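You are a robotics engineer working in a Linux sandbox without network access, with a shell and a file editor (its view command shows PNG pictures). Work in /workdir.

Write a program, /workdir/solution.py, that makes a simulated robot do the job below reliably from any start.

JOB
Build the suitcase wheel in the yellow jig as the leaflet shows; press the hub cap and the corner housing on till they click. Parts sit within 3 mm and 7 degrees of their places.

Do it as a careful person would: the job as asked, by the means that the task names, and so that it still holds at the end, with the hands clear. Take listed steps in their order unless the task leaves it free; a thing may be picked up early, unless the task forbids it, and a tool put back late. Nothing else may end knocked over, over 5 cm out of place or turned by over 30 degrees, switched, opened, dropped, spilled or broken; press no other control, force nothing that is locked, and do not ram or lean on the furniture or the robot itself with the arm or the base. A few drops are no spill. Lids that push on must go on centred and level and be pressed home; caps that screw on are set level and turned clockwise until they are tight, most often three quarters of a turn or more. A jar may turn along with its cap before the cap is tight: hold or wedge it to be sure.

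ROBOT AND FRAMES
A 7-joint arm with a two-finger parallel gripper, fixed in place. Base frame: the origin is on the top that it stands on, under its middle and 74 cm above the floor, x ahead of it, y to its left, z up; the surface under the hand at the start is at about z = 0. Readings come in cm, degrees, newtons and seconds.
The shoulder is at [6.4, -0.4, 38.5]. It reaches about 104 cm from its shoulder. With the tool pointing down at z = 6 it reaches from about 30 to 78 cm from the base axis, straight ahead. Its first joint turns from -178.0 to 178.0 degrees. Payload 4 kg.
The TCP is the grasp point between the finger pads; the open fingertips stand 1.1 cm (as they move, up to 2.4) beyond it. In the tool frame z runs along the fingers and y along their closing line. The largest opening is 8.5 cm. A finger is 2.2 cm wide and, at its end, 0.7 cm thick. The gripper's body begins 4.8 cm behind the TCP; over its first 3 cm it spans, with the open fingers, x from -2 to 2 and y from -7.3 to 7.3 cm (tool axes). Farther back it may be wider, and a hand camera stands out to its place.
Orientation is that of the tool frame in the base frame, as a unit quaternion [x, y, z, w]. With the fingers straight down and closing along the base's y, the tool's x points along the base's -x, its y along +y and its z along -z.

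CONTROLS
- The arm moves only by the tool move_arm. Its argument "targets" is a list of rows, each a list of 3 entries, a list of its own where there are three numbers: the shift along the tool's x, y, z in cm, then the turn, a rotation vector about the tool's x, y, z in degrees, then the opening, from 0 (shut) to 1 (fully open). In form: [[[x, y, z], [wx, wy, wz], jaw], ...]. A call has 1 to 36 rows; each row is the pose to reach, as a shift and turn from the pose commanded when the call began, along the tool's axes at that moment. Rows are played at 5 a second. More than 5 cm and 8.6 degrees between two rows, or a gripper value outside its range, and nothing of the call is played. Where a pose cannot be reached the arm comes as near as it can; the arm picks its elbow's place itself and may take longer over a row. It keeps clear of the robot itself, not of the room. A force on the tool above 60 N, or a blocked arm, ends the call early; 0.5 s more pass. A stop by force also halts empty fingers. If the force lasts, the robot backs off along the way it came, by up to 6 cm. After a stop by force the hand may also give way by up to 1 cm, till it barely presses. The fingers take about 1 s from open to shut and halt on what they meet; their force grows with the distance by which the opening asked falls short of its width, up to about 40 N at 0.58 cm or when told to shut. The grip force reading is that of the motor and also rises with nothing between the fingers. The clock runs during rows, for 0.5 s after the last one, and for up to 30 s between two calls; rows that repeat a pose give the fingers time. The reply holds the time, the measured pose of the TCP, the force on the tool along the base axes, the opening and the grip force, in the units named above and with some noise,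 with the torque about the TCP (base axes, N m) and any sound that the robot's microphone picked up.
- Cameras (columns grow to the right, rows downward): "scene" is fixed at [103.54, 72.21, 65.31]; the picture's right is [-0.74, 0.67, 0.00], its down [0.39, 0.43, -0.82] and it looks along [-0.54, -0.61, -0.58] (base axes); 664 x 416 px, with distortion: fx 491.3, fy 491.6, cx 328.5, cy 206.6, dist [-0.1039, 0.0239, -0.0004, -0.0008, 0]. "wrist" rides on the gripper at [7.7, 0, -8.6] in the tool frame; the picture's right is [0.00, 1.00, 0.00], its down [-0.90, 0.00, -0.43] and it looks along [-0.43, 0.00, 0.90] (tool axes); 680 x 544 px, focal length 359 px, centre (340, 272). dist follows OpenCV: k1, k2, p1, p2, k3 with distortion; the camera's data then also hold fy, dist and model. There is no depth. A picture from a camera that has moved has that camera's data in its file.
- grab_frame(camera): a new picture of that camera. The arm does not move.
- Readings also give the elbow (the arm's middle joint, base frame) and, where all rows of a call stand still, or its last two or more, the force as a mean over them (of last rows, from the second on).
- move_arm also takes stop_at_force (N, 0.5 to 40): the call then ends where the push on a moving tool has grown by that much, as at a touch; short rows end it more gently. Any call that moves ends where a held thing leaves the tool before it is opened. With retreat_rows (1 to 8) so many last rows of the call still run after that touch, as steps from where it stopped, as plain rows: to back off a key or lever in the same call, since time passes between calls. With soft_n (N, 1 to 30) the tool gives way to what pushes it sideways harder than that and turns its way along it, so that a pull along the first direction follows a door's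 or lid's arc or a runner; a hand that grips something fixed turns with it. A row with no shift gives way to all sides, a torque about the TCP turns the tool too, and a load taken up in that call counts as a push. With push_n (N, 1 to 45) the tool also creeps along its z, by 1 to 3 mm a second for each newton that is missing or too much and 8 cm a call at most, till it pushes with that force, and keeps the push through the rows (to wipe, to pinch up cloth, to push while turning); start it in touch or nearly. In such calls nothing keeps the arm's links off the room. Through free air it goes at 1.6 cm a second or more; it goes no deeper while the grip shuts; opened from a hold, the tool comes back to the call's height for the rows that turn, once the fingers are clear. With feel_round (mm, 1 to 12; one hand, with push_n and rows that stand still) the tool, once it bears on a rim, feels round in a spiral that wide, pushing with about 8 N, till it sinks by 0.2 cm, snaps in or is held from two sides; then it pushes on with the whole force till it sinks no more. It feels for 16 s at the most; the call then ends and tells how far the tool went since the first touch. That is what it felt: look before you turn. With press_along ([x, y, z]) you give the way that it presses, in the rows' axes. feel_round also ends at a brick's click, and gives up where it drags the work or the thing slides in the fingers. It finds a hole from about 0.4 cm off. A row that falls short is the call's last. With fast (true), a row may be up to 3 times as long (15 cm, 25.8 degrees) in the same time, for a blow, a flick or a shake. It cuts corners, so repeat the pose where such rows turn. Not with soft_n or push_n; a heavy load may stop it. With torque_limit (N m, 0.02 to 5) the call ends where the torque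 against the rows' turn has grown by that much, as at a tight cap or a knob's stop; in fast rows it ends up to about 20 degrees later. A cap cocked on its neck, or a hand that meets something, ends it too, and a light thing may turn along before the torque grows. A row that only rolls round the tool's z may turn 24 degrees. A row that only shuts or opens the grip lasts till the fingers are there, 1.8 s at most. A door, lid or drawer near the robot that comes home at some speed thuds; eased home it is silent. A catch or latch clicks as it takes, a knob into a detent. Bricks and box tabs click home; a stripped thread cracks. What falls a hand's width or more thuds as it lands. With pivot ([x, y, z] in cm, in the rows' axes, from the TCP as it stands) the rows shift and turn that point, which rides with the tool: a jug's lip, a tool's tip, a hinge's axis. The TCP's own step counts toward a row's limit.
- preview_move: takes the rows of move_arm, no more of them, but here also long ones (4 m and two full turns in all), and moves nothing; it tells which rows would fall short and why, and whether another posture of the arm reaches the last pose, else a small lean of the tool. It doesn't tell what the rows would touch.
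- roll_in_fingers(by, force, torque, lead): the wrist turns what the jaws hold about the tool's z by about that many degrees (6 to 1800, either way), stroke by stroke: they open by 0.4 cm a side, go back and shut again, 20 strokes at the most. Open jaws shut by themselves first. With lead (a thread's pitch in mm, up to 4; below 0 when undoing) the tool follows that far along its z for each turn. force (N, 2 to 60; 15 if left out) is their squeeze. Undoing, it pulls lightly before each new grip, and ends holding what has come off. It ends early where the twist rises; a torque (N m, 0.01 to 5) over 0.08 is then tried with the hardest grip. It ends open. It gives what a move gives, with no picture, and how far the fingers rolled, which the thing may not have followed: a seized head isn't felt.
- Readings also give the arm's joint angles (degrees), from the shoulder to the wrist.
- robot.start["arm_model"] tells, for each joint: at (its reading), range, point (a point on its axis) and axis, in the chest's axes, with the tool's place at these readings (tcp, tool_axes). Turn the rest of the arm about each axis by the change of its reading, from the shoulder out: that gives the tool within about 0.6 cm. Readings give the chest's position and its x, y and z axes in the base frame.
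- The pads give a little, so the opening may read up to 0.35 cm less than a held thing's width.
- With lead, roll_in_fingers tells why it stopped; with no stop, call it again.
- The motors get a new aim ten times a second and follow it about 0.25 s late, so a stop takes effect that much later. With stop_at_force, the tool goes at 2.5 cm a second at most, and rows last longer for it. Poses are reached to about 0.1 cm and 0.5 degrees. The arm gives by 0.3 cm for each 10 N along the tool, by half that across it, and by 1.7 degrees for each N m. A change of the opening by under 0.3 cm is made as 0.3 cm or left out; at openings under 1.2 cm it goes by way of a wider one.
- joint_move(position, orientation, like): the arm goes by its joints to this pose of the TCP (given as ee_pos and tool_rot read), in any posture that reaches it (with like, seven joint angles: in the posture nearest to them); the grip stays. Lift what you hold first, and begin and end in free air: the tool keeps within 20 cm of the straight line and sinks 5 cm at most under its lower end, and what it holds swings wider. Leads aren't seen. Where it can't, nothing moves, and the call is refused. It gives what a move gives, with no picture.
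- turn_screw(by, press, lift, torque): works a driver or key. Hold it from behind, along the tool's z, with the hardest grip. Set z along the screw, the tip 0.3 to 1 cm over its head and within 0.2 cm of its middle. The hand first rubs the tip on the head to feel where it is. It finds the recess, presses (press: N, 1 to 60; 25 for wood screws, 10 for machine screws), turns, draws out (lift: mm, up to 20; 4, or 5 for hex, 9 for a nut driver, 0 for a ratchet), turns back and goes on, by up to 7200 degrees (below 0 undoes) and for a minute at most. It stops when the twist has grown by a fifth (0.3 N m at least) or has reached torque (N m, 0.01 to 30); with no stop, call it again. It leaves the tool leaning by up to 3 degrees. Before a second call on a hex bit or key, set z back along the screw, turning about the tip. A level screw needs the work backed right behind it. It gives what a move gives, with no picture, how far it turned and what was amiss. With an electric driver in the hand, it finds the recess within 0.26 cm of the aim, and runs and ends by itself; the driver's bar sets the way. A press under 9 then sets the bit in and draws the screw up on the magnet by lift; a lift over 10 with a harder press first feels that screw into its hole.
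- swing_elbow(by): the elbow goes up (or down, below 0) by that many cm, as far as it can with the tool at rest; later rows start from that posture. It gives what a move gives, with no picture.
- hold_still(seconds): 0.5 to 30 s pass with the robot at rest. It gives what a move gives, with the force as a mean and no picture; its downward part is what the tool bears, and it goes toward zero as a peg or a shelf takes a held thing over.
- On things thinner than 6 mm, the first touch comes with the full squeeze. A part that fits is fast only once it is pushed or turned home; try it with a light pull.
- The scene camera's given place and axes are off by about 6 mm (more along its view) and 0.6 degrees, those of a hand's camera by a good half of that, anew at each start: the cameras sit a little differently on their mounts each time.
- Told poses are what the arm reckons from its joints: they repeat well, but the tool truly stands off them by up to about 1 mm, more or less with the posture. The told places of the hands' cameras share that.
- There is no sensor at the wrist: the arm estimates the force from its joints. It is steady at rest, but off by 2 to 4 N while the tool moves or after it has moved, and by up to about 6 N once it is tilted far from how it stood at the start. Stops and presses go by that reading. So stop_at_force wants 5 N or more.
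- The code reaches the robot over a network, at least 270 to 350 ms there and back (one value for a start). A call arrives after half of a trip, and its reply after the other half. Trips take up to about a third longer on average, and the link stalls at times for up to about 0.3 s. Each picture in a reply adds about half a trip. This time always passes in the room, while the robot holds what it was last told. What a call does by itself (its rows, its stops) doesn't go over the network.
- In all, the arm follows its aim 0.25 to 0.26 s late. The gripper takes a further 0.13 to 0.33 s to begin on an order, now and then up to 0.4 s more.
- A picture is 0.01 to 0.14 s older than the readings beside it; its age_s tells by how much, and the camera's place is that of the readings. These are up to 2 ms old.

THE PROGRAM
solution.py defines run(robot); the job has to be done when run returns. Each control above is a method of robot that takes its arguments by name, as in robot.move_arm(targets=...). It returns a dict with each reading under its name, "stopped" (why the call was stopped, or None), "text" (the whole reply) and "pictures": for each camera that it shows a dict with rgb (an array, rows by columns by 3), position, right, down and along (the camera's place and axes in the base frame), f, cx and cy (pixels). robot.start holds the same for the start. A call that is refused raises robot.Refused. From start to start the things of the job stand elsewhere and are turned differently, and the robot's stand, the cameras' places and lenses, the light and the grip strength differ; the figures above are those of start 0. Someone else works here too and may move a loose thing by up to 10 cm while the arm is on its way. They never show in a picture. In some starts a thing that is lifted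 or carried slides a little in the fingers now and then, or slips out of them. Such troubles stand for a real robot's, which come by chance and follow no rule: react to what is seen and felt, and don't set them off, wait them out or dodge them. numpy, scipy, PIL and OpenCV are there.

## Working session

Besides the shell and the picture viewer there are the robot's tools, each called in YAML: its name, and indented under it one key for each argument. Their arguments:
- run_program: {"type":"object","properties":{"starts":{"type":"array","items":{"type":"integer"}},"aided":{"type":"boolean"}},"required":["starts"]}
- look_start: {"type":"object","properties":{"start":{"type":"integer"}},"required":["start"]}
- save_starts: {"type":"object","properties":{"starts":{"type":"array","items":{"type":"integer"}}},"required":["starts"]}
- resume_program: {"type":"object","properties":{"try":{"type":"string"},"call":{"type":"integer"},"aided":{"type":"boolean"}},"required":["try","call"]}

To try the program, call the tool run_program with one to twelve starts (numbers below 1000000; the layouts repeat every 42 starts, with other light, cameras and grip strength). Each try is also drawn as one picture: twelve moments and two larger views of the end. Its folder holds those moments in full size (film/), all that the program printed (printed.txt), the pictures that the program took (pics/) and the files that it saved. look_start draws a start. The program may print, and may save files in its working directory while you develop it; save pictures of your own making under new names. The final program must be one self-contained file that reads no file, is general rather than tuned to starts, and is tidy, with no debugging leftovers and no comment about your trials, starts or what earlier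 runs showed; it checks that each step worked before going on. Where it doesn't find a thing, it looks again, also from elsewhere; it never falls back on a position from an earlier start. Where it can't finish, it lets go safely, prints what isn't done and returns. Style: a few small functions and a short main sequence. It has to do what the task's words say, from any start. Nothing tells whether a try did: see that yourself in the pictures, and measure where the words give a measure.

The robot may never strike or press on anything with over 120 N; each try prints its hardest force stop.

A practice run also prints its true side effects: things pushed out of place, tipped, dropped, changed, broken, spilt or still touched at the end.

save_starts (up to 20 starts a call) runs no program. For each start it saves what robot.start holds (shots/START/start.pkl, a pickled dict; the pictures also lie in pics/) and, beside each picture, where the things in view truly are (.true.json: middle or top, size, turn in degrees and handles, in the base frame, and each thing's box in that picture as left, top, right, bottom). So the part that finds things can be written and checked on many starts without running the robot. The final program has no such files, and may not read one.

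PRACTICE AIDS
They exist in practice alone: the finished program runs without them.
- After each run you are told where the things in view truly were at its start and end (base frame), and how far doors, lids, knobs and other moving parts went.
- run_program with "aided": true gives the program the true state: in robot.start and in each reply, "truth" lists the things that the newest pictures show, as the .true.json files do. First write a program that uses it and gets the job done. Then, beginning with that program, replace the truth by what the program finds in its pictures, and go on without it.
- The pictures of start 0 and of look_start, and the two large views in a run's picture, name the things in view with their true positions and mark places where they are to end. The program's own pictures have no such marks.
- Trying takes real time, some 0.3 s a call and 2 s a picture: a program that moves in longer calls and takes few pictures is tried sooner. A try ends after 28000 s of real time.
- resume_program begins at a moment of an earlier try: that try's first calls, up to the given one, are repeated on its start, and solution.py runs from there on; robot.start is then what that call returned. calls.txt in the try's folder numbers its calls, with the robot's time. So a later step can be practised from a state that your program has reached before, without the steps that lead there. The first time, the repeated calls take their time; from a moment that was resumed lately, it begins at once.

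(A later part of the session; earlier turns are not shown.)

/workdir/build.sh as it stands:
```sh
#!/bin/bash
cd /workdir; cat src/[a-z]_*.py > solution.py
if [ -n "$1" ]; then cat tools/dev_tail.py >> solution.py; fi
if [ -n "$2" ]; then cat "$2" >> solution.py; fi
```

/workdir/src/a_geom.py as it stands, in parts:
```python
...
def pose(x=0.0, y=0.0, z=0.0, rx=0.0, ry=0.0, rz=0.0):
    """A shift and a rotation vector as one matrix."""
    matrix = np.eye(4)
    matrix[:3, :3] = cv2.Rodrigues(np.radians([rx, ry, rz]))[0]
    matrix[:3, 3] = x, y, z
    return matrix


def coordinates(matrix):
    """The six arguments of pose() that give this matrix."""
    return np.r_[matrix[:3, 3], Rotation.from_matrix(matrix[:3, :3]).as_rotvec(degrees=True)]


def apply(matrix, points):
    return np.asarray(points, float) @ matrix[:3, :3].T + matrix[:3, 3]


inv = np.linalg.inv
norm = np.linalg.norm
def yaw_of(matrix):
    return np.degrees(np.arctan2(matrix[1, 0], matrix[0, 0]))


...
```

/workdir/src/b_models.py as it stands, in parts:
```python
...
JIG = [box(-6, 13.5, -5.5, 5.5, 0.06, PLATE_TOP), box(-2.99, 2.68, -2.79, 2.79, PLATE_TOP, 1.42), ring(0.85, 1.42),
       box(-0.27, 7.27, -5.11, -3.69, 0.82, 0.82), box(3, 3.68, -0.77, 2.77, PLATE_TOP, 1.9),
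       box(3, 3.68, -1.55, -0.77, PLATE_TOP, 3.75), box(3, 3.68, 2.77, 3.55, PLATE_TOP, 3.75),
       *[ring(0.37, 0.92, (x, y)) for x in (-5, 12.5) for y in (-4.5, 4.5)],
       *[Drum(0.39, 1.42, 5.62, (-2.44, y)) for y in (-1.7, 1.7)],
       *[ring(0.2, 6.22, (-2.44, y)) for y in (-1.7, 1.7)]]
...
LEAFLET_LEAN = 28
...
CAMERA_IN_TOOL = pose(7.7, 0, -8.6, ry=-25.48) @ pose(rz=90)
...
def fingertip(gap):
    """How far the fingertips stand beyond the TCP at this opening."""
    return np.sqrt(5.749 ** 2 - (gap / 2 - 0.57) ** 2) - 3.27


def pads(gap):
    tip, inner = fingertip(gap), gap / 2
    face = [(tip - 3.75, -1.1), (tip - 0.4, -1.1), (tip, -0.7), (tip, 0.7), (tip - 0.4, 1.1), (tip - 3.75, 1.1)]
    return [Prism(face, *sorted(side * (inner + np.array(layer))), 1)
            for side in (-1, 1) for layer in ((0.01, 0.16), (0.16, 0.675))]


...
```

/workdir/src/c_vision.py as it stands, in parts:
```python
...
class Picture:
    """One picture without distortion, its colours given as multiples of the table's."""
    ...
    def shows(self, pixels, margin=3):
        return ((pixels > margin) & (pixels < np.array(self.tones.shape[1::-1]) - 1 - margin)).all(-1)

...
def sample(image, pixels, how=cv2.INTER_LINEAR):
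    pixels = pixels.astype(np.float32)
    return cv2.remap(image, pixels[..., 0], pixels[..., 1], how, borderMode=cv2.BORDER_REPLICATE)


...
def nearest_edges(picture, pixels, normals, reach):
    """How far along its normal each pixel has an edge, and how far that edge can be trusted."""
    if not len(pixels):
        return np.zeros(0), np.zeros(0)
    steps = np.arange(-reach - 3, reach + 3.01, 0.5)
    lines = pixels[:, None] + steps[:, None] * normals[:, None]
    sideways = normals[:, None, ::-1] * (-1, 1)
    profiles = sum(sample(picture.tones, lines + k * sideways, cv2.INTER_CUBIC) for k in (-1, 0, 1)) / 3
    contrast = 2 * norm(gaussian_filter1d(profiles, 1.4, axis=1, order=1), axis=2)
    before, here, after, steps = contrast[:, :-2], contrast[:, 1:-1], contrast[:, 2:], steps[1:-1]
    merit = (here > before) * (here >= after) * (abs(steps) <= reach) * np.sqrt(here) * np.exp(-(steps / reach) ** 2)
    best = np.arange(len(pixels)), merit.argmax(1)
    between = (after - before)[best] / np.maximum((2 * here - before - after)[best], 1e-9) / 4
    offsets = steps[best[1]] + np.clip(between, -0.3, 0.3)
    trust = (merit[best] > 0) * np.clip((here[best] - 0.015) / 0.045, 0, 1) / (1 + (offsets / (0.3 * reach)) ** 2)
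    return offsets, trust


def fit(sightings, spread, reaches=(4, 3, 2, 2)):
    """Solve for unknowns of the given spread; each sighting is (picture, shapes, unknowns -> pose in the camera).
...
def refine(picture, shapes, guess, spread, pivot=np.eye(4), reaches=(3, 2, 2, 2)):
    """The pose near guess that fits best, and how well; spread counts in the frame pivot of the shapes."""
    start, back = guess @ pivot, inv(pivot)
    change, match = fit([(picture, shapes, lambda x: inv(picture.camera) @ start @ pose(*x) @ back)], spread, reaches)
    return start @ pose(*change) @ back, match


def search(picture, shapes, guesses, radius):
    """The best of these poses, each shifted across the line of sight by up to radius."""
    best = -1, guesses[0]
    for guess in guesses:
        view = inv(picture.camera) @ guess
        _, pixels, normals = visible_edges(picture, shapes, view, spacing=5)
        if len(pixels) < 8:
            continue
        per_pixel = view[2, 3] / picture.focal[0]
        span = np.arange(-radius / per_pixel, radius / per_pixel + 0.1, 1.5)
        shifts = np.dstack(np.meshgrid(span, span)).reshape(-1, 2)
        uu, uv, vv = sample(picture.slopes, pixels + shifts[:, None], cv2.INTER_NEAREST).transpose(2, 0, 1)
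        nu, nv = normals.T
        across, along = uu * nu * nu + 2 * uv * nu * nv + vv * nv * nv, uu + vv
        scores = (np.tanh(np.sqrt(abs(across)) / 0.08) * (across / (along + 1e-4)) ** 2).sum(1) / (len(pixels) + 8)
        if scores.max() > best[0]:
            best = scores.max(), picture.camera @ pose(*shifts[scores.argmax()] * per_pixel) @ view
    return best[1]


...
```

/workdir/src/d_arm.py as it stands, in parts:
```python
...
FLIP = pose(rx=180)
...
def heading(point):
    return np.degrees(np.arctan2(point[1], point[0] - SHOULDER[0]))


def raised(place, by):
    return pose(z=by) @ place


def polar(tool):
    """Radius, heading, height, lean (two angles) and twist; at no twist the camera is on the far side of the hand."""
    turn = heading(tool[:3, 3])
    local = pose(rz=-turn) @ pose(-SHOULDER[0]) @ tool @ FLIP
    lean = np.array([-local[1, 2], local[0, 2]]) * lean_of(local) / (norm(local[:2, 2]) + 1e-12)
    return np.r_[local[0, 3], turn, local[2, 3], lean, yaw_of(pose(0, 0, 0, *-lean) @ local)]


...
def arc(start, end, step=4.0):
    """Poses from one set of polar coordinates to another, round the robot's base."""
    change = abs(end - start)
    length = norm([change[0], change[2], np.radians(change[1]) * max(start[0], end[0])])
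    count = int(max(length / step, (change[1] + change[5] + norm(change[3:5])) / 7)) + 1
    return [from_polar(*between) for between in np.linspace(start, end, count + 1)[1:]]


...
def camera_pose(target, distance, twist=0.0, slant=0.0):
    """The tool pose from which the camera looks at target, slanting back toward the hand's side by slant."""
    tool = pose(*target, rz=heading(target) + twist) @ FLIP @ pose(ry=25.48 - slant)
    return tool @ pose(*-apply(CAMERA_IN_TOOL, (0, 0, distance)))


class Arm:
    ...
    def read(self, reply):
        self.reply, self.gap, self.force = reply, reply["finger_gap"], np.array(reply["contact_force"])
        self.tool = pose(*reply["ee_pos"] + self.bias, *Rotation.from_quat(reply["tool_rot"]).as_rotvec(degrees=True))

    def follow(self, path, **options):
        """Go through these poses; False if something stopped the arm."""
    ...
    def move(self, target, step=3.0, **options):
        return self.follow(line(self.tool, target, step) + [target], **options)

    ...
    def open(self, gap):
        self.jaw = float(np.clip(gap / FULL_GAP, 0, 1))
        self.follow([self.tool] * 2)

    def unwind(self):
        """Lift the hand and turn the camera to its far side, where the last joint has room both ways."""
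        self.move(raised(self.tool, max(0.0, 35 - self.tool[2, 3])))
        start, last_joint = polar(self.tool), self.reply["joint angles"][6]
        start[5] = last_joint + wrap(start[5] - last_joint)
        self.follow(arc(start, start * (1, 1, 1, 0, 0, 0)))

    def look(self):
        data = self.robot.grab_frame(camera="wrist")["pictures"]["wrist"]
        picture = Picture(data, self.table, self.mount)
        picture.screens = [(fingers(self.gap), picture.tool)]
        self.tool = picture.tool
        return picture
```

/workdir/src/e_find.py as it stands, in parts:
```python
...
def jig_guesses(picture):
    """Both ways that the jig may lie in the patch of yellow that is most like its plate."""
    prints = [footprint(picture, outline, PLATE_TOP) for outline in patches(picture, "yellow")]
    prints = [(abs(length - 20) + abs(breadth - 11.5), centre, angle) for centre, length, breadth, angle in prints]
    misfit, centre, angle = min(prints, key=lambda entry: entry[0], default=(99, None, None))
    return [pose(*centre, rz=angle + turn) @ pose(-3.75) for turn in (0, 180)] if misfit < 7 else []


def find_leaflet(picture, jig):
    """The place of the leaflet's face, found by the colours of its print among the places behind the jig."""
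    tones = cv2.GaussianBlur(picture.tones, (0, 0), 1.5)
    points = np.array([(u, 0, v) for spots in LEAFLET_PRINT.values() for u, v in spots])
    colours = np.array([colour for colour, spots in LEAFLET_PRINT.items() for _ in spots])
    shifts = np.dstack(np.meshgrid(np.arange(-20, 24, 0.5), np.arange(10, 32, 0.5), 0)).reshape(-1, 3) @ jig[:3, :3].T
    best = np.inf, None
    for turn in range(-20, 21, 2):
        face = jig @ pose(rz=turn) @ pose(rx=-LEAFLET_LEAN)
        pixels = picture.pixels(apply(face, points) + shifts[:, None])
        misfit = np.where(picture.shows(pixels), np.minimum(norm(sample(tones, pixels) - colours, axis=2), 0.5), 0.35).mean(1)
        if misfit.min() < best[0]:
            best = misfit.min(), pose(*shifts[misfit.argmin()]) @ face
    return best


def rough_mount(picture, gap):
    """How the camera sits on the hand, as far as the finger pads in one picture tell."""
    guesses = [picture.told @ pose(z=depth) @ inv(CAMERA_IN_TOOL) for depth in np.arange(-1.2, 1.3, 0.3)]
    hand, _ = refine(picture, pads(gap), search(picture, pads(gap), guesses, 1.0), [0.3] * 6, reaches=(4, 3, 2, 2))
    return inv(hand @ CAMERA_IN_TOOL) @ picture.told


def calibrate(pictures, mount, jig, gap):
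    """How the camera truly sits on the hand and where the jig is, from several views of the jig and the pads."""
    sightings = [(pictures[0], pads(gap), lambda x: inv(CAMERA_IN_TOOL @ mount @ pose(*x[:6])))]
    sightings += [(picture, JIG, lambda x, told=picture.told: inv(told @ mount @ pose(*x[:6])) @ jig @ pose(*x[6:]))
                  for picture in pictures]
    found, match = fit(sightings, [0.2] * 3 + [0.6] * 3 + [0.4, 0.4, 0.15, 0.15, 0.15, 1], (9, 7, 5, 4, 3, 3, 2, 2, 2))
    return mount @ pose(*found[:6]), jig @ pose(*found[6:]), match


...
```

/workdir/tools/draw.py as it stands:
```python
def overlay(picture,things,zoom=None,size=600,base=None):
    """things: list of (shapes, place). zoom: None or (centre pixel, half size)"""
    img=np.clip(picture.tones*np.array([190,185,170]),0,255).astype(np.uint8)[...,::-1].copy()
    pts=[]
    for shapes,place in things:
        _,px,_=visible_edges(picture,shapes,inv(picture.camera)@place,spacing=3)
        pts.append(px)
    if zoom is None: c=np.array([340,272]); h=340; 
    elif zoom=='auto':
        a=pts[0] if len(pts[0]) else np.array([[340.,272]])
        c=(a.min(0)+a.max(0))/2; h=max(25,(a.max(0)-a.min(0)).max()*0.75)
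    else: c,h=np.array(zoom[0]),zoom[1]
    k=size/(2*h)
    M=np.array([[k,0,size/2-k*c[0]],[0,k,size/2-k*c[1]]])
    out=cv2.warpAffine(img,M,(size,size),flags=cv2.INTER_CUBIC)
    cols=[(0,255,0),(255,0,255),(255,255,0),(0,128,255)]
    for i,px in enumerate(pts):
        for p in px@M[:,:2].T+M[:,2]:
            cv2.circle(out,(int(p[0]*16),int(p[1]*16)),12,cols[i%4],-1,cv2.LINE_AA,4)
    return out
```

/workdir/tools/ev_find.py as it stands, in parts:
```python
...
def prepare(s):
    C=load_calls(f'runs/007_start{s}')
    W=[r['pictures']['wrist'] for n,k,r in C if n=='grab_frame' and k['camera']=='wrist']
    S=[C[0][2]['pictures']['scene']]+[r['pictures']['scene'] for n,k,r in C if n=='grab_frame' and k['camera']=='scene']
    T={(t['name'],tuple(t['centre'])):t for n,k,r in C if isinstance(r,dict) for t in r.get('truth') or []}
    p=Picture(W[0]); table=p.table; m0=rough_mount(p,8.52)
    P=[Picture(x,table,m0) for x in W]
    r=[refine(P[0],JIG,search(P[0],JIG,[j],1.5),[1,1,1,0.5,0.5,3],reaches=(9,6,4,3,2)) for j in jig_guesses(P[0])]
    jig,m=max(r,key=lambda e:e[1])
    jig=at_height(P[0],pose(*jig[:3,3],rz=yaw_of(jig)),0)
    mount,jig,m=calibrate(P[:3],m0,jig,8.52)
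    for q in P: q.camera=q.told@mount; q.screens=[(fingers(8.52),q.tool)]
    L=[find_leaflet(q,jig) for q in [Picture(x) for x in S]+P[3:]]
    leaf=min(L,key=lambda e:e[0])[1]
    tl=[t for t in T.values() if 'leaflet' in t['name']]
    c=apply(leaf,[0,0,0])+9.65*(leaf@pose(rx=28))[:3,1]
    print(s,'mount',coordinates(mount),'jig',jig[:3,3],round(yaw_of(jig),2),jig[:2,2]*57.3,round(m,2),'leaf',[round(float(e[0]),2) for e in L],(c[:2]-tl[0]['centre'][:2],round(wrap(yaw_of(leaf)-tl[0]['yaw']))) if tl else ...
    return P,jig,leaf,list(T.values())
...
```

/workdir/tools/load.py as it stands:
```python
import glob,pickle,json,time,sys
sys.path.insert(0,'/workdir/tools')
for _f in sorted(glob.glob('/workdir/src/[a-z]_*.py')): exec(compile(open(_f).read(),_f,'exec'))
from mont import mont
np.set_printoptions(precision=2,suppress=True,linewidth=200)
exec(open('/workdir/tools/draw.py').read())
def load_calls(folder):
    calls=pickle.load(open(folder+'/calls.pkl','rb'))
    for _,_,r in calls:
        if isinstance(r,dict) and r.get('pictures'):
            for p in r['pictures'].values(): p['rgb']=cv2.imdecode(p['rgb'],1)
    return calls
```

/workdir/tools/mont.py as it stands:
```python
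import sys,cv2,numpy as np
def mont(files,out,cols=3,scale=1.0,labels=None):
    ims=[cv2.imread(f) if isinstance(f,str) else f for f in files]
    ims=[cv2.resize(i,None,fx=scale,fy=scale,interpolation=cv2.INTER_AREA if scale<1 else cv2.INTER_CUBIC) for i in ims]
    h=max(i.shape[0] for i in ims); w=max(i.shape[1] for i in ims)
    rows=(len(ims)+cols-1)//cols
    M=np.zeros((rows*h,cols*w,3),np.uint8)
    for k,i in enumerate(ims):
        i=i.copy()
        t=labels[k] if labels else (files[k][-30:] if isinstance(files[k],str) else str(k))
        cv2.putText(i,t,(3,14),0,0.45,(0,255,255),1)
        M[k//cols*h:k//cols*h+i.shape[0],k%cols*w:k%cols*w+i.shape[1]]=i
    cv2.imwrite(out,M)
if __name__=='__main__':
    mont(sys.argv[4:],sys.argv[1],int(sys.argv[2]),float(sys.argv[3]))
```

View /workdir/view/a.png

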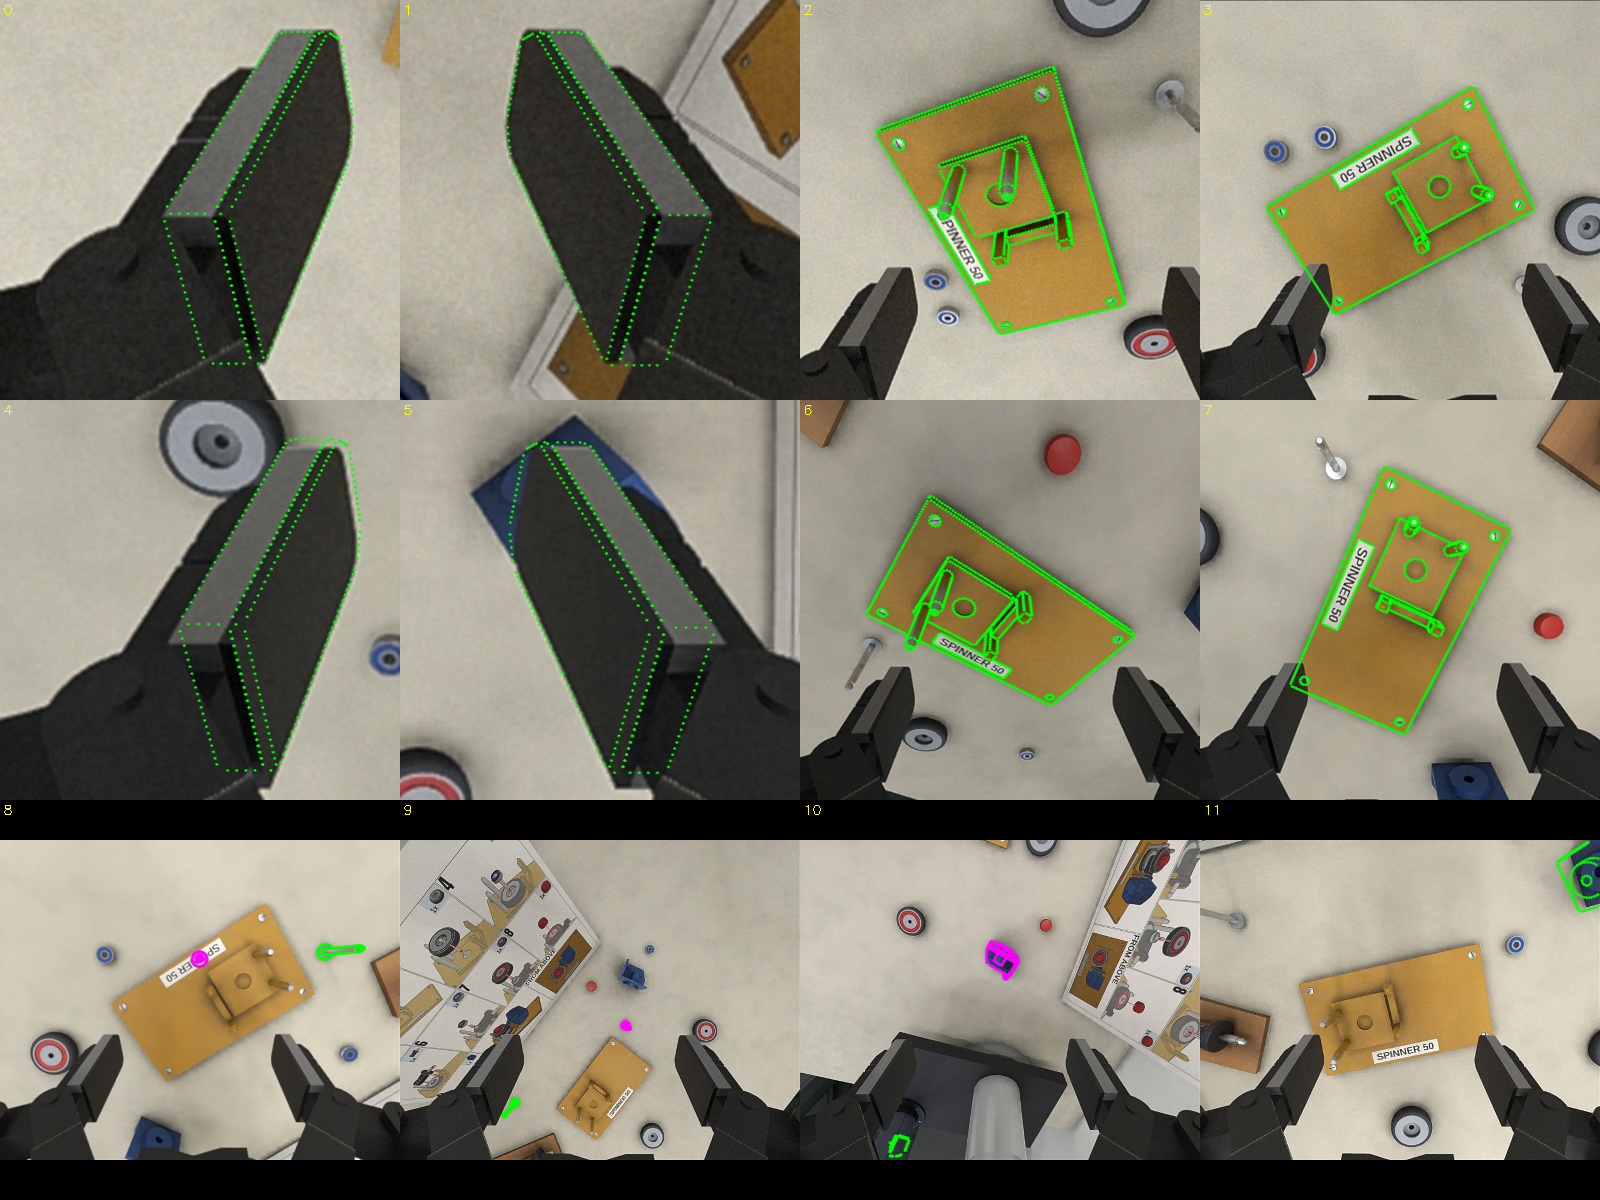

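```bash
cd /workdir; python - <<'E'
s=open('src/e_find.py').read()
old=s[s.index("def rough_mount("):s.index("def calibrate(")]
new='''def rough_mount(picture, gap):
    """How the camera sits on the hand, as far as the finger pads in one picture tell."""
    guesses = [picture.told @ pose(z=depth) @ inv(CAMERA_IN_TOOL) for depth in np.arange(-1.2, 1.3, 0.2)]
    hand, _ = best(refine(picture, pads(gap), search(picture, pads(gap), [guess], 0.9), [0.3] * 6) for guess in guesses)
    return inv(hand @ CAMERA_IN_TOOL) @ picture.told


'''
s=s.replace(old,new)
open('src/e_find.py','w').write(s)
s=open('src/c_vision.py').read()
s=s.replace('''def search(''','''def best(fits):
    """Of these (pose, match) pairs, the one that matches best."""
    return max(fits, key=lambda pair: pair[1], default=(None, 0))


def search(''').replace("best = -1, guesses[0]","top = -1, guesses[0]").replace("if scores.max() > best[0]:\n            best =","if scores.max() > top[0]:\n            top =").replace("return best[1]","return top[1]")
s=s.replace("    best = np.arange(len(pixels)), merit.argmax(1)","    peak = np.arange(len(pixels)), merit.argmax(1)").replace("[best]","[peak]").replace("steps[best[1]]","steps[peak[1]]")
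open('src/c_vision.py','w').write(s)
s=open('src/e_find.py').read()
old=s[s.index("    best = np.inf, None"):s.index("def rough_mount(")]
new='''    fits = []
    for turn in range(-20, 21, 2):
        face = jig @ pose(rz=turn) @ pose(rx=-LEAFLET_LEAN)
        pixels = picture.pixels(apply(face, points) + shifts[:, None])
        likeness = np.maximum(1 - 2 * norm(sample(tones, pixels) - colours, axis=2), 0)
        matches = np.where(picture.shows(pixels), likeness, 0.3).mean(1)
        fits.append((pose(*shifts[matches.argmax()]) @ face, matches.max()))
    return best(fits)


'''
s=s.replace(old,new)
open('src/e_find.py','w').write(s)
s=open('tools/ev_find.py').read()
s=s.replace("leaf=min(L,key=lambda e:e[0])[1]","leaf=best(L)[0]").replace("round(float(e[0]),2) for e in L","round(float(e[1]),2) for e in L")
open('tools/ev_find.py','w').write(s)
E
cat > /tmp/t.py <<'E'
__name__='x'
exec(open('/workdir/tools/ev_find.py').read())
for s in (7,4,22,6):
    P,jig,leaf,T=prepare(s)
    print([coordinates(rough_mount(q,8.52)) for q in P[:3]])
    for q in P:
        j,m=refine(q,JIG,search(q,JIG,[jig],1),[.5,.5,.5,.5,.5,1],reaches=(6,4,3,2,2)); print('        ',coordinates(j)[:3],j[:2,2]*57.3,round(yaw_of(j),2),round(m,2))
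E
python /tmp/t.py
```

```text
7 mount [-0.23  0.33 -0.87  0.55 -0.17 -0.01] jig [60.9  21.96 -0.41] -179.99 [-0.63 -0.19] 0.59 leaf [0.7, 0.71, 0.43, 0.51, 0.72, 0.45] (array([ 0.44, -0.18]), 0)
[array([ 0.06, -0.32, -0.06, -0.08, -0.08, -0.15]), array([-0.02, -0.71,  1.16, -0.  ,  0.01, -0.  ]), array([-0.01, -0.33,  0.34,  0.01,  0.05,  0.02])]
         [61.06 22.01 -0.39] [-0.67 -0.42] -179.97 0.73
         [60.83 22.   -0.51] [-0.56 -0.14] 179.92 0.75
         [60.92 21.96 -0.48] [-0.14 -0.62] -179.96 0.79
         [60.9  21.97 -0.41] [-0.63 -0.19] -180.0 0.14
         [61.17 22.15 -0.41] [-0.45 -0.46] 179.95 0.78
         [61.2  22.13 -0.39] [-0.72 -0.56] -179.93 0.74
4 mount [-0.38 -0.01 -0.75 -0.01  0.06 -0.17] jig [55.81 30.37 -0.03] -134.98 [-0.17 -0.15] 0.73 leaf [0.79, 0.79, 0.62, 0.39, 0.71, 0.62] (array([-0.15, -1.15]), -2)
[array([ 0.03,  0.27, -0.39,  0.01,  0.13,  0.  ]), array([-0.02, -0.16, -0.05,  0.05,  0.04, -0.01]), array([ 0.16,  0.28, -0.34,  0.05, -0.3 ,  0.39])]
         [55.84 30.42  0.01] [-0.15 -0.32] -134.89 0.72
         [55.82 30.36 -0.01] [-0.32 -0.03] -135.02 0.77
         [55.82 30.37 -0.04] [-0.08 -0.27] -134.95 0.81
         [55.96 30.55 -0.08] [-0.2  -0.18] -134.91 0.32
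         [55.83 30.43 -0.02] [-0.14 -0.07] -135.04 0.78
         [55.84 30.41  0.05] [-0.12 -0.46] -134.99 0.71
22 mount [ 0.23  0.17  0.15  0.27 -0.22  0.07] jig [ 21.87 -56.14  -0.01] 89.99 [-0.03  0.16] 0.69 leaf [0.72, 0.73, 0.72, 0.61, 0.51, 0.41] (array([0.35, 0.2 ]), 0)
[array([-0.03, -0.32,  0.59, -0.  ,  0.  ,  0.  ]), array([ 0.02, -0.29, -0.09, -0.02,  0.02, -0.05]), array([-0.05,  0.39, -0.64,  0.03, -0.03, -0.04])]
         [ 21.88 -56.17   0.01] [-0.13  0.29] 90.0 0.69
         [ 21.88 -56.12  -0.02] [0.08 0.2 ] 89.98 0.66
         [ 21.87 -56.14  -0.02] [-0.17  0.06] 89.98 0.78
         [ 21.89 -56.19   0.  ] [-0.03  0.15] 90.01 0.37
         [ 21.88 -56.17  -0.01] [-0.08  0.08] 89.92 0.75
         [ 21.88 -56.16   0.04] [-0.01  0.42] 90.0 0.68
6 mount [ 0.06  0.03  0.22 -0.24  0.49  0.01] jig [34.66 44.56 -0.03] -135.11 [-0.13 -0.08] 0.75 leaf [0.43, 0.54, 0.46, 0.52, 0.69, 0.46] (array([ 0.61, -0.24]), -3)
[array([ 0.01, -0.11, -0.02, -0.15,  0.01,  0.1 ]), array([-0.  ,  0.42, -0.85, -0.02,  0.01, -0.13]), array([-0.02,  0.31, -0.54,  0.02, -0.04,  0.03])]
         [34.68 44.58  0.1 ] [-0.28 -0.3 ] -135.07 0.78
         [34.63 44.56 -0.08] [-0.08 -0.04] -135.09 0.76
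         [34.66 44.55 -0.01] [-0.05 -0.13] -135.11 0.8
         [34.73 44.67 -0.14] [-0.32 -0.33] -135.0 0.64
         [34.68 44.53  0.06] [-0.12 -0.07] -135.16 0.77
         [34.71 44.61  0.22] [-0.53 -0.33] -135.11 0.75
```

```bash
cd /workdir; cat > /tmp/t.py <<'E'
__name__='x'
exec(open('/workdir/tools/ev_find.py').read())
from scipy.optimize import least_squares
for s in (7,6,0,28,25):
    P,jig,leaf,T=prepare(s)
    mount=inv(P[0].told)@P[0].camera
    V=[]
    for q in P:
        j,m=refine(q,JIG,search(q,JIG,[jig],1),[.5,.5,.5,.5,.5,1],reaches=(6,4,3,2,2))
        if m>.65: V.append((q.told,inv(q.camera)@j))
    pts=np.array([[0,0,1],[12,4,1],[12,-4,1],[-5,4,1],[-5,-4,1],[-2,0,6]],float)
    def res(x):
        return np.concatenate([(apply(t@mount@pose(*x[:6])@v,pts)-apply(jig@pose(*x[6:]),pts)).ravel()*25/v[2,3] for t,v in V]+[x*.02])
    r=least_squares(res,np.zeros(12)); J=jig@pose(*r.x[6:])
    print('   free',coordinates(mount@pose(*r.x[:6])),J[:3,3],J[:2,2]*57.3,'rms',np.sqrt((r.fun**2).mean()).round(3),'before',np.sqrt((res(np.zeros(12))**2).mean()).round(3))
    for q in P[:3]:
        q.screens=[]; print('     pads',coordinates(rough_mount(q,8.52)))
E
python /tmp/t.py
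```

```text
7 mount [-0.23  0.33 -0.87  0.55 -0.17 -0.01] jig [60.9  21.96 -0.41] -179.99 [-0.63 -0.19] 0.59 leaf [0.7, 0.71, 0.43, 0.51, 0.72, 0.45] (array([ 0.44, -0.18]), 0)
   free [-0.22  0.39 -1.52  0.19  0.06  0.08] [60.98 21.82  0.18] [-0.24 -0.11] rms 0.026 before 0.078
     pads [-0.03 -0.07  0.04 -0.47  0.2   0.1 ]
     pads [-0.03 -0.07  0.04 -0.46  0.23  0.11]
     pads [-0.03 -0.07  0.04 -0.46  0.21  0.13]
6 mount [ 0.06  0.03  0.22 -0.24  0.49  0.01] jig [34.66 44.56 -0.03] -135.11 [-0.13 -0.08] 0.75 leaf [0.43, 0.54, 0.46, 0.52, 0.69, 0.46] (array([ 0.61, -0.24]), -3)
   free [ 0.16  0.35 -0.19  0.04  0.52 -0.12] [34.76 44.47  0.46] [-0.27 -0.36] rms 0.038 before 0.045
     pads [-0.   -0.02  0.01 -0.13  0.01 -0.02]
     pads [-0.01 -0.02  0.01 -0.13  0.02 -0.02]
     pads [-0.   -0.02  0.01 -0.13  0.   -0.02]
0 mount [-0.09  0.08  0.37  0.26  0.25  0.06] jig [60.96 16.91 -0.02] 179.96 [-0.22 -0.  ] 0.73 leaf [0.76, 0.76, 0.72, 0.44, 0.67, 0.48] (array([-1.43, -2.44]), -3)
   free [-0.04  0.02  0.4   0.15  0.09  0.02] [60.95 16.94 -0.06] [-0.11 -0.13] rms 0.017 before 0.023
     pads [ 0.03 -0.02  0.01 -0.15 -0.13  0.06]
     pads [ 0.01 -0.02  0.01 -0.15 -0.05  0.02]
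     pads [ 0.04 -0.02  0.01 -0.16 -0.16  0.08]
28 mount [ 0.48 -0.12  0.33 -0.02  0.23  0.18] jig [60.98 16.89 -0.15] 179.94 [-0.04 -0.12] 0.75 leaf [0.43, 0.64, 0.67, 0.64, 0.54, 0.37] (array([-0.94, -1.49]), 1)
   free [ 0.45 -0.16  0.36 -0.1   0.24  0.34] [60.99 16.91 -0.23] [ 0.06 -0.1 ] rms 0.027 before 0.04
     pads [-0.   -0.02  0.01 -0.14  0.03  0.03]
     pads [-0.   -0.02  0.01 -0.14  0.03  0.04]
     pads [-0.   -0.02  0.01 -0.11  0.03  0.03]
25 mount [ 0.06  0.22  0.69  0.5   0.37 -0.28] jig [43.19 19.17 -0.06] 45.03 [-0.3   0.05] 0.69 leaf [0.73, 0.73, 0.42, 0.59, 0.64, 0.33] (array([0.52, 0.57]), -2)
   free [ 0.1   0.32  0.45  0.47  0.45 -0.17] [43.24 19.1   0.18] [-0.36  0.03] rms 0.034 before 0.044
     pads [ 0.03 -0.03  0.02 -0.2  -0.12  0.05]
     pads [ 0.01 -0.03  0.02 -0.19 -0.02  0.01]
     pads [ 0.02 -0.04  0.02 -0.24 -0.09  0.05]
```

```bash
cd /workdir; cat > src/z_main.py <<'E'


def run(robot):
    arm = Arm(robot)
    arm.unwind()
    scene = Picture(robot.grab_frame(camera="scene")["pictures"]["scene"])
    guess = (jig_guesses(scene) or jig_guesses(Picture(robot.start["pictures"]["scene"])))[0]
    centre = apply(guess, (3.75, 0, 0))
    P = []
    for twist, distance, slant in ((0, 36, 15), (-40, 25, 35), (40, 24, 10), (0, 22, 25)):
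        arm.follow(arc(polar(arm.tool), polar(camera_pose(centre, distance, twist, slant))) )
        arm.follow([arm.tool] * 3)
        P.append(arm.look())
        P[-1].screens = []
    m0 = rough_mount(P[0], arm.gap)
    P[0].camera = P[0].told @ m0
    jig, m = best(refine(P[0], JIG, search(P[0], JIG, [j], 1.5), [1, 1, 1, 0.5, 0.5, 3], reaches=(9, 6, 4, 3, 2)) for j in jig_guesses(P[0]))
    arm.mount, jig, m = calibrate(P, m0, pose(*jig[:3, 3], rz=yaw_of(jig)), arm.gap)
    print(coordinates(m0), coordinates(arm.mount), jig[:3, 3], jig[:2, 2] * 57.3, m)
    spot = apply(jig, (10, 0, 0.8))
    T = pose(*spot[:2], 0.8 + fingertip(0), rz=heading(spot)) @ FLIP
    arm.open(0)
    arm.follow(arc(polar(arm.tool), polar(raised(T, 9))))
    arm.move(raised(T, 0.6))
    p = arm.look()
    j, m = refine(p, JIG, jig, [.3, .3, .3, .3, .3, .5], reaches=(8, 6, 4, 3, 2))
    print("near", j[:3, 3], j[:2, 2] * 57.3, m, apply(j, (10, 0, .8))[2] - .8)
    out = []
    for k in range(16):
        arm.follow([raised(arm.tool, -0.1)] * 3)
        out.append((round(float(arm.tool[2, 3] - T[2, 3]), 2), float(arm.force[2])))
        if abs(arm.force[2]) > 12:
            break
    print(out)
    arm.move(raised(T, 9))
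E
./build.sh dev
```

```text
(no output)
```

run_program:
  starts: [7,28,0,6]

```text
start 7: the program ran to its end; ended at 62 s after 37 calls; force stops 0; side effects: none; picture: runs/008_start7/film.png
truly, at the start (base frame, cm): axle pin middle [63.5, 10.6, 2.7], turned -41.0 degrees; spinner wheel middle [70.2, 13.0, 0.7], turned -165.0 degrees; ball bearing middle [54.8, 29.9, 0.3], turned 113.0 degrees; wheel fork middle [81.4, 13.7, 2.5], turned 50.0 degrees; ball bearing middle [50.7, 30.9, 0.3], turned 56.0 degrees; spinner wheel middle [42.5, 15.0, 0.7], turned -177.0 degrees; hub cap middle [47.9, 41.9, 0.6], turned -101.0 degrees; corner housing middle [37.9, 4.2, 2.8], turned -163.0 degrees; wheel leaflet middle [61.8, -11.5, 13.3], turned -178.0 degrees
truly, at the end (base frame, cm): axle pin middle [63.5, 10.6, 2.7], turned -41.0 degrees; spinner wheel middle [70.2, 13.0, 0.7], turned -165.0 degrees; ball bearing middle [54.8, 29.9, 0.3], turned 113.0 degrees; wheel fork middle [81.4, 13.7, 2.5], turned 50.0 degrees; ball bearing middle [50.7, 30.9, 0.3], turned 56.0 degrees; spinner wheel middle [42.5, 15.0, 0.7], turned -177.0 degrees; hub cap middle [47.9, 41.9, 0.6], turned -101.0 degrees; corner housing middle [37.9, 4.2, 2.8], turned -163.0 degrees; wheel leaflet middle [61.8, -11.5, 13.3], turned -178.0 degrees; fork board middle [83.6, 16.1, 1.3], turned -147.0 degrees
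[-0.26  0.22 -0.82 -0.08  0.04  0.09] [-0.34  0.35 -0.92  0.56  0.09 -0.63] [60.89 21.97 -0.34] [-0.61 -0.32] 0.5759921443516479
near [60.84 21.96 -0.37] [-0.44 -0.69] 0.7616040325102288 -0.4482269071125667
[(0.48, 2.2), (0.41, 2.5), (0.31, 2.9), (0.2, 2.8), (0.08, 2.4), (0.01, 2.7), (-0.09, 2.8), (-0.2, 2.8), (-0.31, 2.8), (-0.4, 2.4), (-0.49, 2.7), (-0.49, 5.0), (-0.49, 7.1), (-0.49, 9.1), (-0.49, 11.2), (-0.49, 13.1)]

start 28: the program ran to its end; ended at 53 s after 33 calls; force stops 0; side effects: none; picture: runs/008_start28/film.png
truly, at the start (base frame, cm): axle pin middle [59.3, 25.6, 2.7], turned -73.0 degrees; spinner wheel middle [50.6, 6.6, 0.7], turned 38.0 degrees; ball bearing middle [73.1, 31.1, 0.3], turned 160.0 degrees; wheel fork middle [75.1, 2.3, 2.5], turned 12.0 degrees; ball bearing middle [65.3, 28.7, 0.3], turned -81.0 degrees; spinner wheel middle [31.8, 24.4, 0.7], turned -160.0 degrees; hub cap middle [38.6, 0.7, 0.6], turned -27.0 degrees; corner housing middle [30.5, 7.1, 2.8], turned -163.0 degrees; wheel leaflet middle [47.4, -16.2, 13.3], turned -175.0 degrees
truly, at the end (base frame, cm): axle pin middle [59.3, 25.6, 2.7], turned -73.0 degrees; spinner wheel middle [50.6, 6.6, 0.7], turned 38.0 degrees; ball bearing middle [73.1, 31.1, 0.3], turned 160.0 degrees; wheel fork middle [75.1, 2.3, 2.5], turned 12.0 degrees; ball bearing middle [65.3, 28.7, 0.3], turned -81.0 degrees; spinner wheel middle [31.8, 24.4, 0.7], turned -160.0 degrees; hub cap middle [38.6, 0.7, 0.6], turned -27.0 degrees; corner housing middle [30.5, 7.1, 2.8], turned -163.0 degrees; wheel leaflet middle [47.4, -16.2, 13.3], turned -175.0 degrees; fork board middle [78.3, 2.8, 1.3], turned 175.0 degrees
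[ 0.47 -0.13  0.35 -0.12  0.26  0.24] [ 0.44 -0.13  0.34 -0.08  0.36  0.12] [60.98 16.86 -0.15] [-0.02 -0.05] 0.7286066247262264
near [60.98 16.88 -0.13] [-0.12 -0.09] 0.7462183210826576 -0.1510488027231991
[(0.4, 0.1), (0.32, -0.2), (0.2, -0.1), (0.1, 0.2), (-0.01, 0.1), (-0.09, 0.2), (-0.12, 2.0), (-0.12, 3.0), (-0.12, 5.1), (-0.12, 7.3), (-0.12, 9.4), (-0.12, 11.3), (-0.12, 13.5)]

start 0: the program ran to its end; ended at 54 s after 32 calls; force stops 0; side effects: none; picture: runs/008_start0/film.png
truly, at the start (base frame, cm): axle pin middle [86.2, 12.2, 2.7], turned 20.0 degrees; spinner wheel middle [72.5, 29.5, 0.7], turned -55.0 degrees; ball bearing middle [40.5, 19.5, 0.3], turned 111.0 degrees; wheel fork middle [67.0, 3.3, 2.5], turned 24.0 degrees; ball bearing middle [28.4, 13.9, 0.3], turned -10.0 degrees; spinner wheel middle [38.6, 27.7, 0.7], turned 178.0 degrees; hub cap middle [29.8, -2.4, 0.6], turned 161.0 degrees; corner housing middle [42.4, 12.2, 2.8], turned -163.0 degrees
truly, at the end (base frame, cm): axle pin middle [86.2, 12.2, 2.7], turned 20.0 degrees; spinner wheel middle [72.5, 29.5, 0.7], turned -55.0 degrees; ball bearing middle [40.5, 19.5, 0.3], turned 111.0 degrees; wheel fork middle [67.0, 3.3, 2.5], turned 24.0 degrees; ball bearing middle [28.4, 13.9, 0.3], turned -10.0 degrees; spinner wheel middle [38.6, 27.7, 0.7], turned 178.0 degrees; corner housing middle [42.4, 12.2, 2.8], turned -163.0 degrees; fork board middle [70.0, 4.5, 1.3], turned -173.0 degrees; wheel leaflet middle [63.2, -13.3, 13.3], turned -175.0 degrees
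[-0.05  0.05  0.4   0.07  0.07  0.15] [-0.06  0.08  0.39  0.25  0.1   0.12] [60.94 16.91 -0.03] [-0.19 -0.11] 0.7307537287135905
near [60.92 16.9  -0.05] [-0.23 -0.21] 0.740228524782686 -0.08461346550204163
[(0.48, 0.4), (0.42, 0.5), (0.28, 0.2), (0.18, 0.8), (0.09, 0.2), (-0.01, 0.3), (-0.03, 2.6), (-0.03, 5.2), (-0.03, 7.3), (-0.03, 9.5), (-0.03, 11.6), (-0.03, 13.1)]

start 6: the program ran to its end; ended at 50 s after 32 calls; force stops 0; side effects: none; picture: runs/008_start6/film.png
truly, at the start (base frame, cm): axle pin middle [67.7, 50.9, 2.7], turned 13.0 degrees; spinner wheel middle [58.6, 61.0, 0.7], turned -62.0 degrees; ball bearing middle [41.0, 51.4, 0.3], turned 71.0 degrees; wheel fork middle [52.2, 43.3, 2.5], turned 65.0 degrees; ball bearing middle [37.3, 31.5, 0.3], turned -83.0 degrees; spinner wheel middle [9.4, 31.3, 0.7], turned -129.0 degrees; hub cap middle [22.7, 58.1, 0.6], turned 76.0 degrees; corner housing middle [26.3, 23.9, 2.8], turned -97.0 degrees; wheel leaflet middle [57.2, 21.8, 13.3], turned -128.0 degrees; fork board middle [53.7, 46.2, 1.3], turned -132.0 degrees
truly, at the end (base frame, cm): axle pin middle [67.7, 50.9, 2.7], turned 13.0 degrees; spinner wheel middle [58.6, 61.0, 0.7], turned -62.0 degrees; ball bearing middle [41.0, 51.4, 0.3], turned 71.0 degrees; wheel fork middle [52.2, 43.3, 2.5], turned 65.0 degrees; ball bearing middle [37.3, 31.5, 0.3], turned -83.0 degrees; spinner wheel middle [9.4, 31.3, 0.7], turned -129.0 degrees; hub cap middle [22.7, 58.1, 0.6], turned 76.0 degrees; corner housing middle [26.3, 23.9, 2.8], turned -97.0 degrees; fork board middle [53.7, 46.2, 1.3], turned -132.0 degrees; wheel leaflet middle [57.2, 21.8, 13.3], turned -128.0 degrees
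[ 0.07  0.02  0.21 -0.32  0.46  0.02] [ 0.06  0.02  0.2  -0.3   0.48  0.01] [34.65 44.55 -0.03] [-0.07 -0.07] 0.780260216237345
near [34.67 44.56 -0.04] [ 0.01 -0.13] 0.7059731545435148 -0.050634584729939314
[(0.47, -1.7), (0.38, -4.0), (0.26, -3.0), (0.16, -0.9), (0.09, 0.6), (-0.04, -0.4), (-0.04, 2.2), (-0.04, 4.3), (-0.04, 6.5), (-0.04, 8.8), (-0.05, 11.0), (-0.05, 13.2)]
```

```bash
cd /workdir
cat > /tmp/t.py <<'E'
exec(open('/workdir/tools/load.py').read())
for s in (1,4,9,14,11):
    D=[pickle.load(open(f'runs/006_start{s}/x_jig{i}.pkl','rb')) for i in range(7)]
    P=[Picture(x['pic']) for x in D]
    M=np.array([coordinates(rough_mount(p,8.53)) for p in P]); m0=pose(*np.median(M,0))
    P[1].camera=P[1].told@m0
    jig,m=best(refine(P[1],JIG,search(P[1],JIG,[j],1.5),[1,1,1,0.5,0.5,3],reaches=(9,6,4,3,2)) for j in jig_guesses(P[1]))
    jig=pose(*jig[:3,3],rz=yaw_of(jig))
    piv=pose(0,2.5,11.5)
    sight_=[(p,JIG,lambda x,t=p.told: inv(t@m0@piv@pose(*x[:6])@inv(piv))@jig@pose(*x[6:])) for p in P]
    x,m=fit(sight_,[.2,.2,.2,1,1,1,.4,.4,.3,.3,.3,1],(9,7,5,4,3,3,2,2,2,2))
    J=jig@pose(*x[6:])
    print(s,np.median(M,0),M.std(0),'jig-only change',x[:6],J[2,3].round(2),J[:2,2]*57.3)
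for s in (0,2,4,6,7,9,11,12,14,22,25,28):
    C=load_calls(f'runs/007_start{s}')
    W=[r['pictures']['wrist'] for n,k,r in C if n in('grab_frame','start') and 'wrist' in r['pictures']]
    out=[]
    for w in W:
        p=Picture(w); m0=rough_mount(p,8.52); p.camera=p.told@m0
        out.append(np.r_[coordinates(m0),refine(p,pads(8.52),p.tool,[.01]*6)[1]])
    out=np.array(out); print(s,np.median(out,0),'dev',abs(out-np.median(out,0))[:,:3].max(1),out[:,6])
E
python /tmp/t.py
```

```text
1 [ 0.01  0.04 -0.5   0.07  0.06 -0.06] [0.   0.   0.   0.02 0.01 0.01] jig-only change [ 0.02 -0.02 -0.01 -0.05 -0.05  0.04] -0.05 [0.1  0.03]
4 [-0.35 -0.06 -0.74 -0.23 -0.   -0.05] [0.   0.   0.   0.01 0.01 0.01] jig-only change [ 0.02  0.01 -0.05  0.07 -0.22  0.41] -0.01 [ 0.12 -0.17]
9 [ 0.36 -0.17  0.56  0.24 -0.05  0.41] [0.01 0.01 0.01 0.04 0.04 0.07] jig-only change [-0.   -0.01 -0.03  0.17 -0.23  0.18] -0.05 [-0.06 -0.01]
14 [ 0.09 -0.01 -0.34 -0.15 -0.48  0.09] [0.   0.   0.   0.02 0.01 0.01] jig-only change [ 0.   -0.05 -0.   -0.13 -0.07  0.13] -0.02 [-0.   -0.04]
11 [ 0.06  0.15  0.41  0.07 -0.13 -0.2 ] [0.   0.   0.   0.01 0.01 0.01] jig-only change [ 0.02 -0.05 -0.09 -0.19 -0.19  0.16] 0.01 [-0.04 -0.02]
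0 [-0.06  0.05  0.39  0.06  0.11  0.13  0.71] dev [0.01 0.   0.02 0.01 0.01 0.01 0.  ] [0.76 0.71 0.66 0.71 0.67 0.72 0.73]
2 [-0.14  0.06 -0.63  0.   -0.13 -0.27  0.67] dev [0.03 0.   0.   0.01 0.02 0.   0.01] [0.68 0.65 0.68 0.66 0.63 0.67 0.68]
4 [-0.35 -0.06 -0.73 -0.25 -0.02 -0.05  0.71] dev [0.   0.   0.   0.   0.02 0.   0.  ] [0.8  0.71 0.71 0.72 0.71 0.68 0.72]
6 [ 0.07  0.02  0.22 -0.33  0.44  0.02  0.72] dev [0.   0.   0.   0.   0.01 0.   0.  ] [0.78 0.71 0.68 0.72 0.74 0.74 0.72]
7 [-0.26  0.22 -0.82 -0.06  0.05  0.09  0.72] dev [0.   0.   0.   0.   0.02 0.   0.01] [0.76 0.72 0.7  0.7  0.67 0.72 0.72]
9 [ 0.34 -0.16  0.55  0.29  0.01  0.31  0.64] dev [0.   0.   0.01 0.   0.18 0.01 0.  ] [0.64 0.66 0.59 0.64 0.49 0.64 0.64]
11 [ 0.07  0.14  0.42  0.04 -0.14 -0.2   0.74] dev [0.   0.01 0.01 0.   0.   0.01 0.  ] [0.78 0.74 0.73 0.73 0.68 0.74 0.76]
12 [-0.29  0.23  0.14 -0.2   0.12 -0.11  0.72] dev [0.01 0.   0.01 0.   0.01 0.   0.01] [0.8  0.72 0.68 0.73 0.67 0.72 0.73]
14 [ 0.08 -0.01 -0.31 -0.21 -0.46  0.1   0.72] dev [0.01 0.   0.   0.   0.   0.   0.  ] [0.8  0.72 0.7  0.76 0.71 0.73 0.72]
22 [ 0.21  0.14  0.16  0.04 -0.13  0.06  0.62] dev [0.   0.   0.   0.   0.02 0.   0.  ] [0.59 0.64 0.6  0.62 0.6  0.63 0.63]
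25 [ 0.11  0.18  0.72  0.24  0.16 -0.11  0.69] dev [0.01 0.01 0.01 0.01 0.04 0.02 0.01] [0.75 0.69 0.67 0.68 0.61 0.7  0.69]
28 [ 0.48 -0.13  0.34 -0.11  0.25  0.25  0.74] dev [0.   0.   0.   0.01 0.23 0.03 0.  ] [0.77 0.77 0.74 0.75 0.46 0.64 0.73]
```

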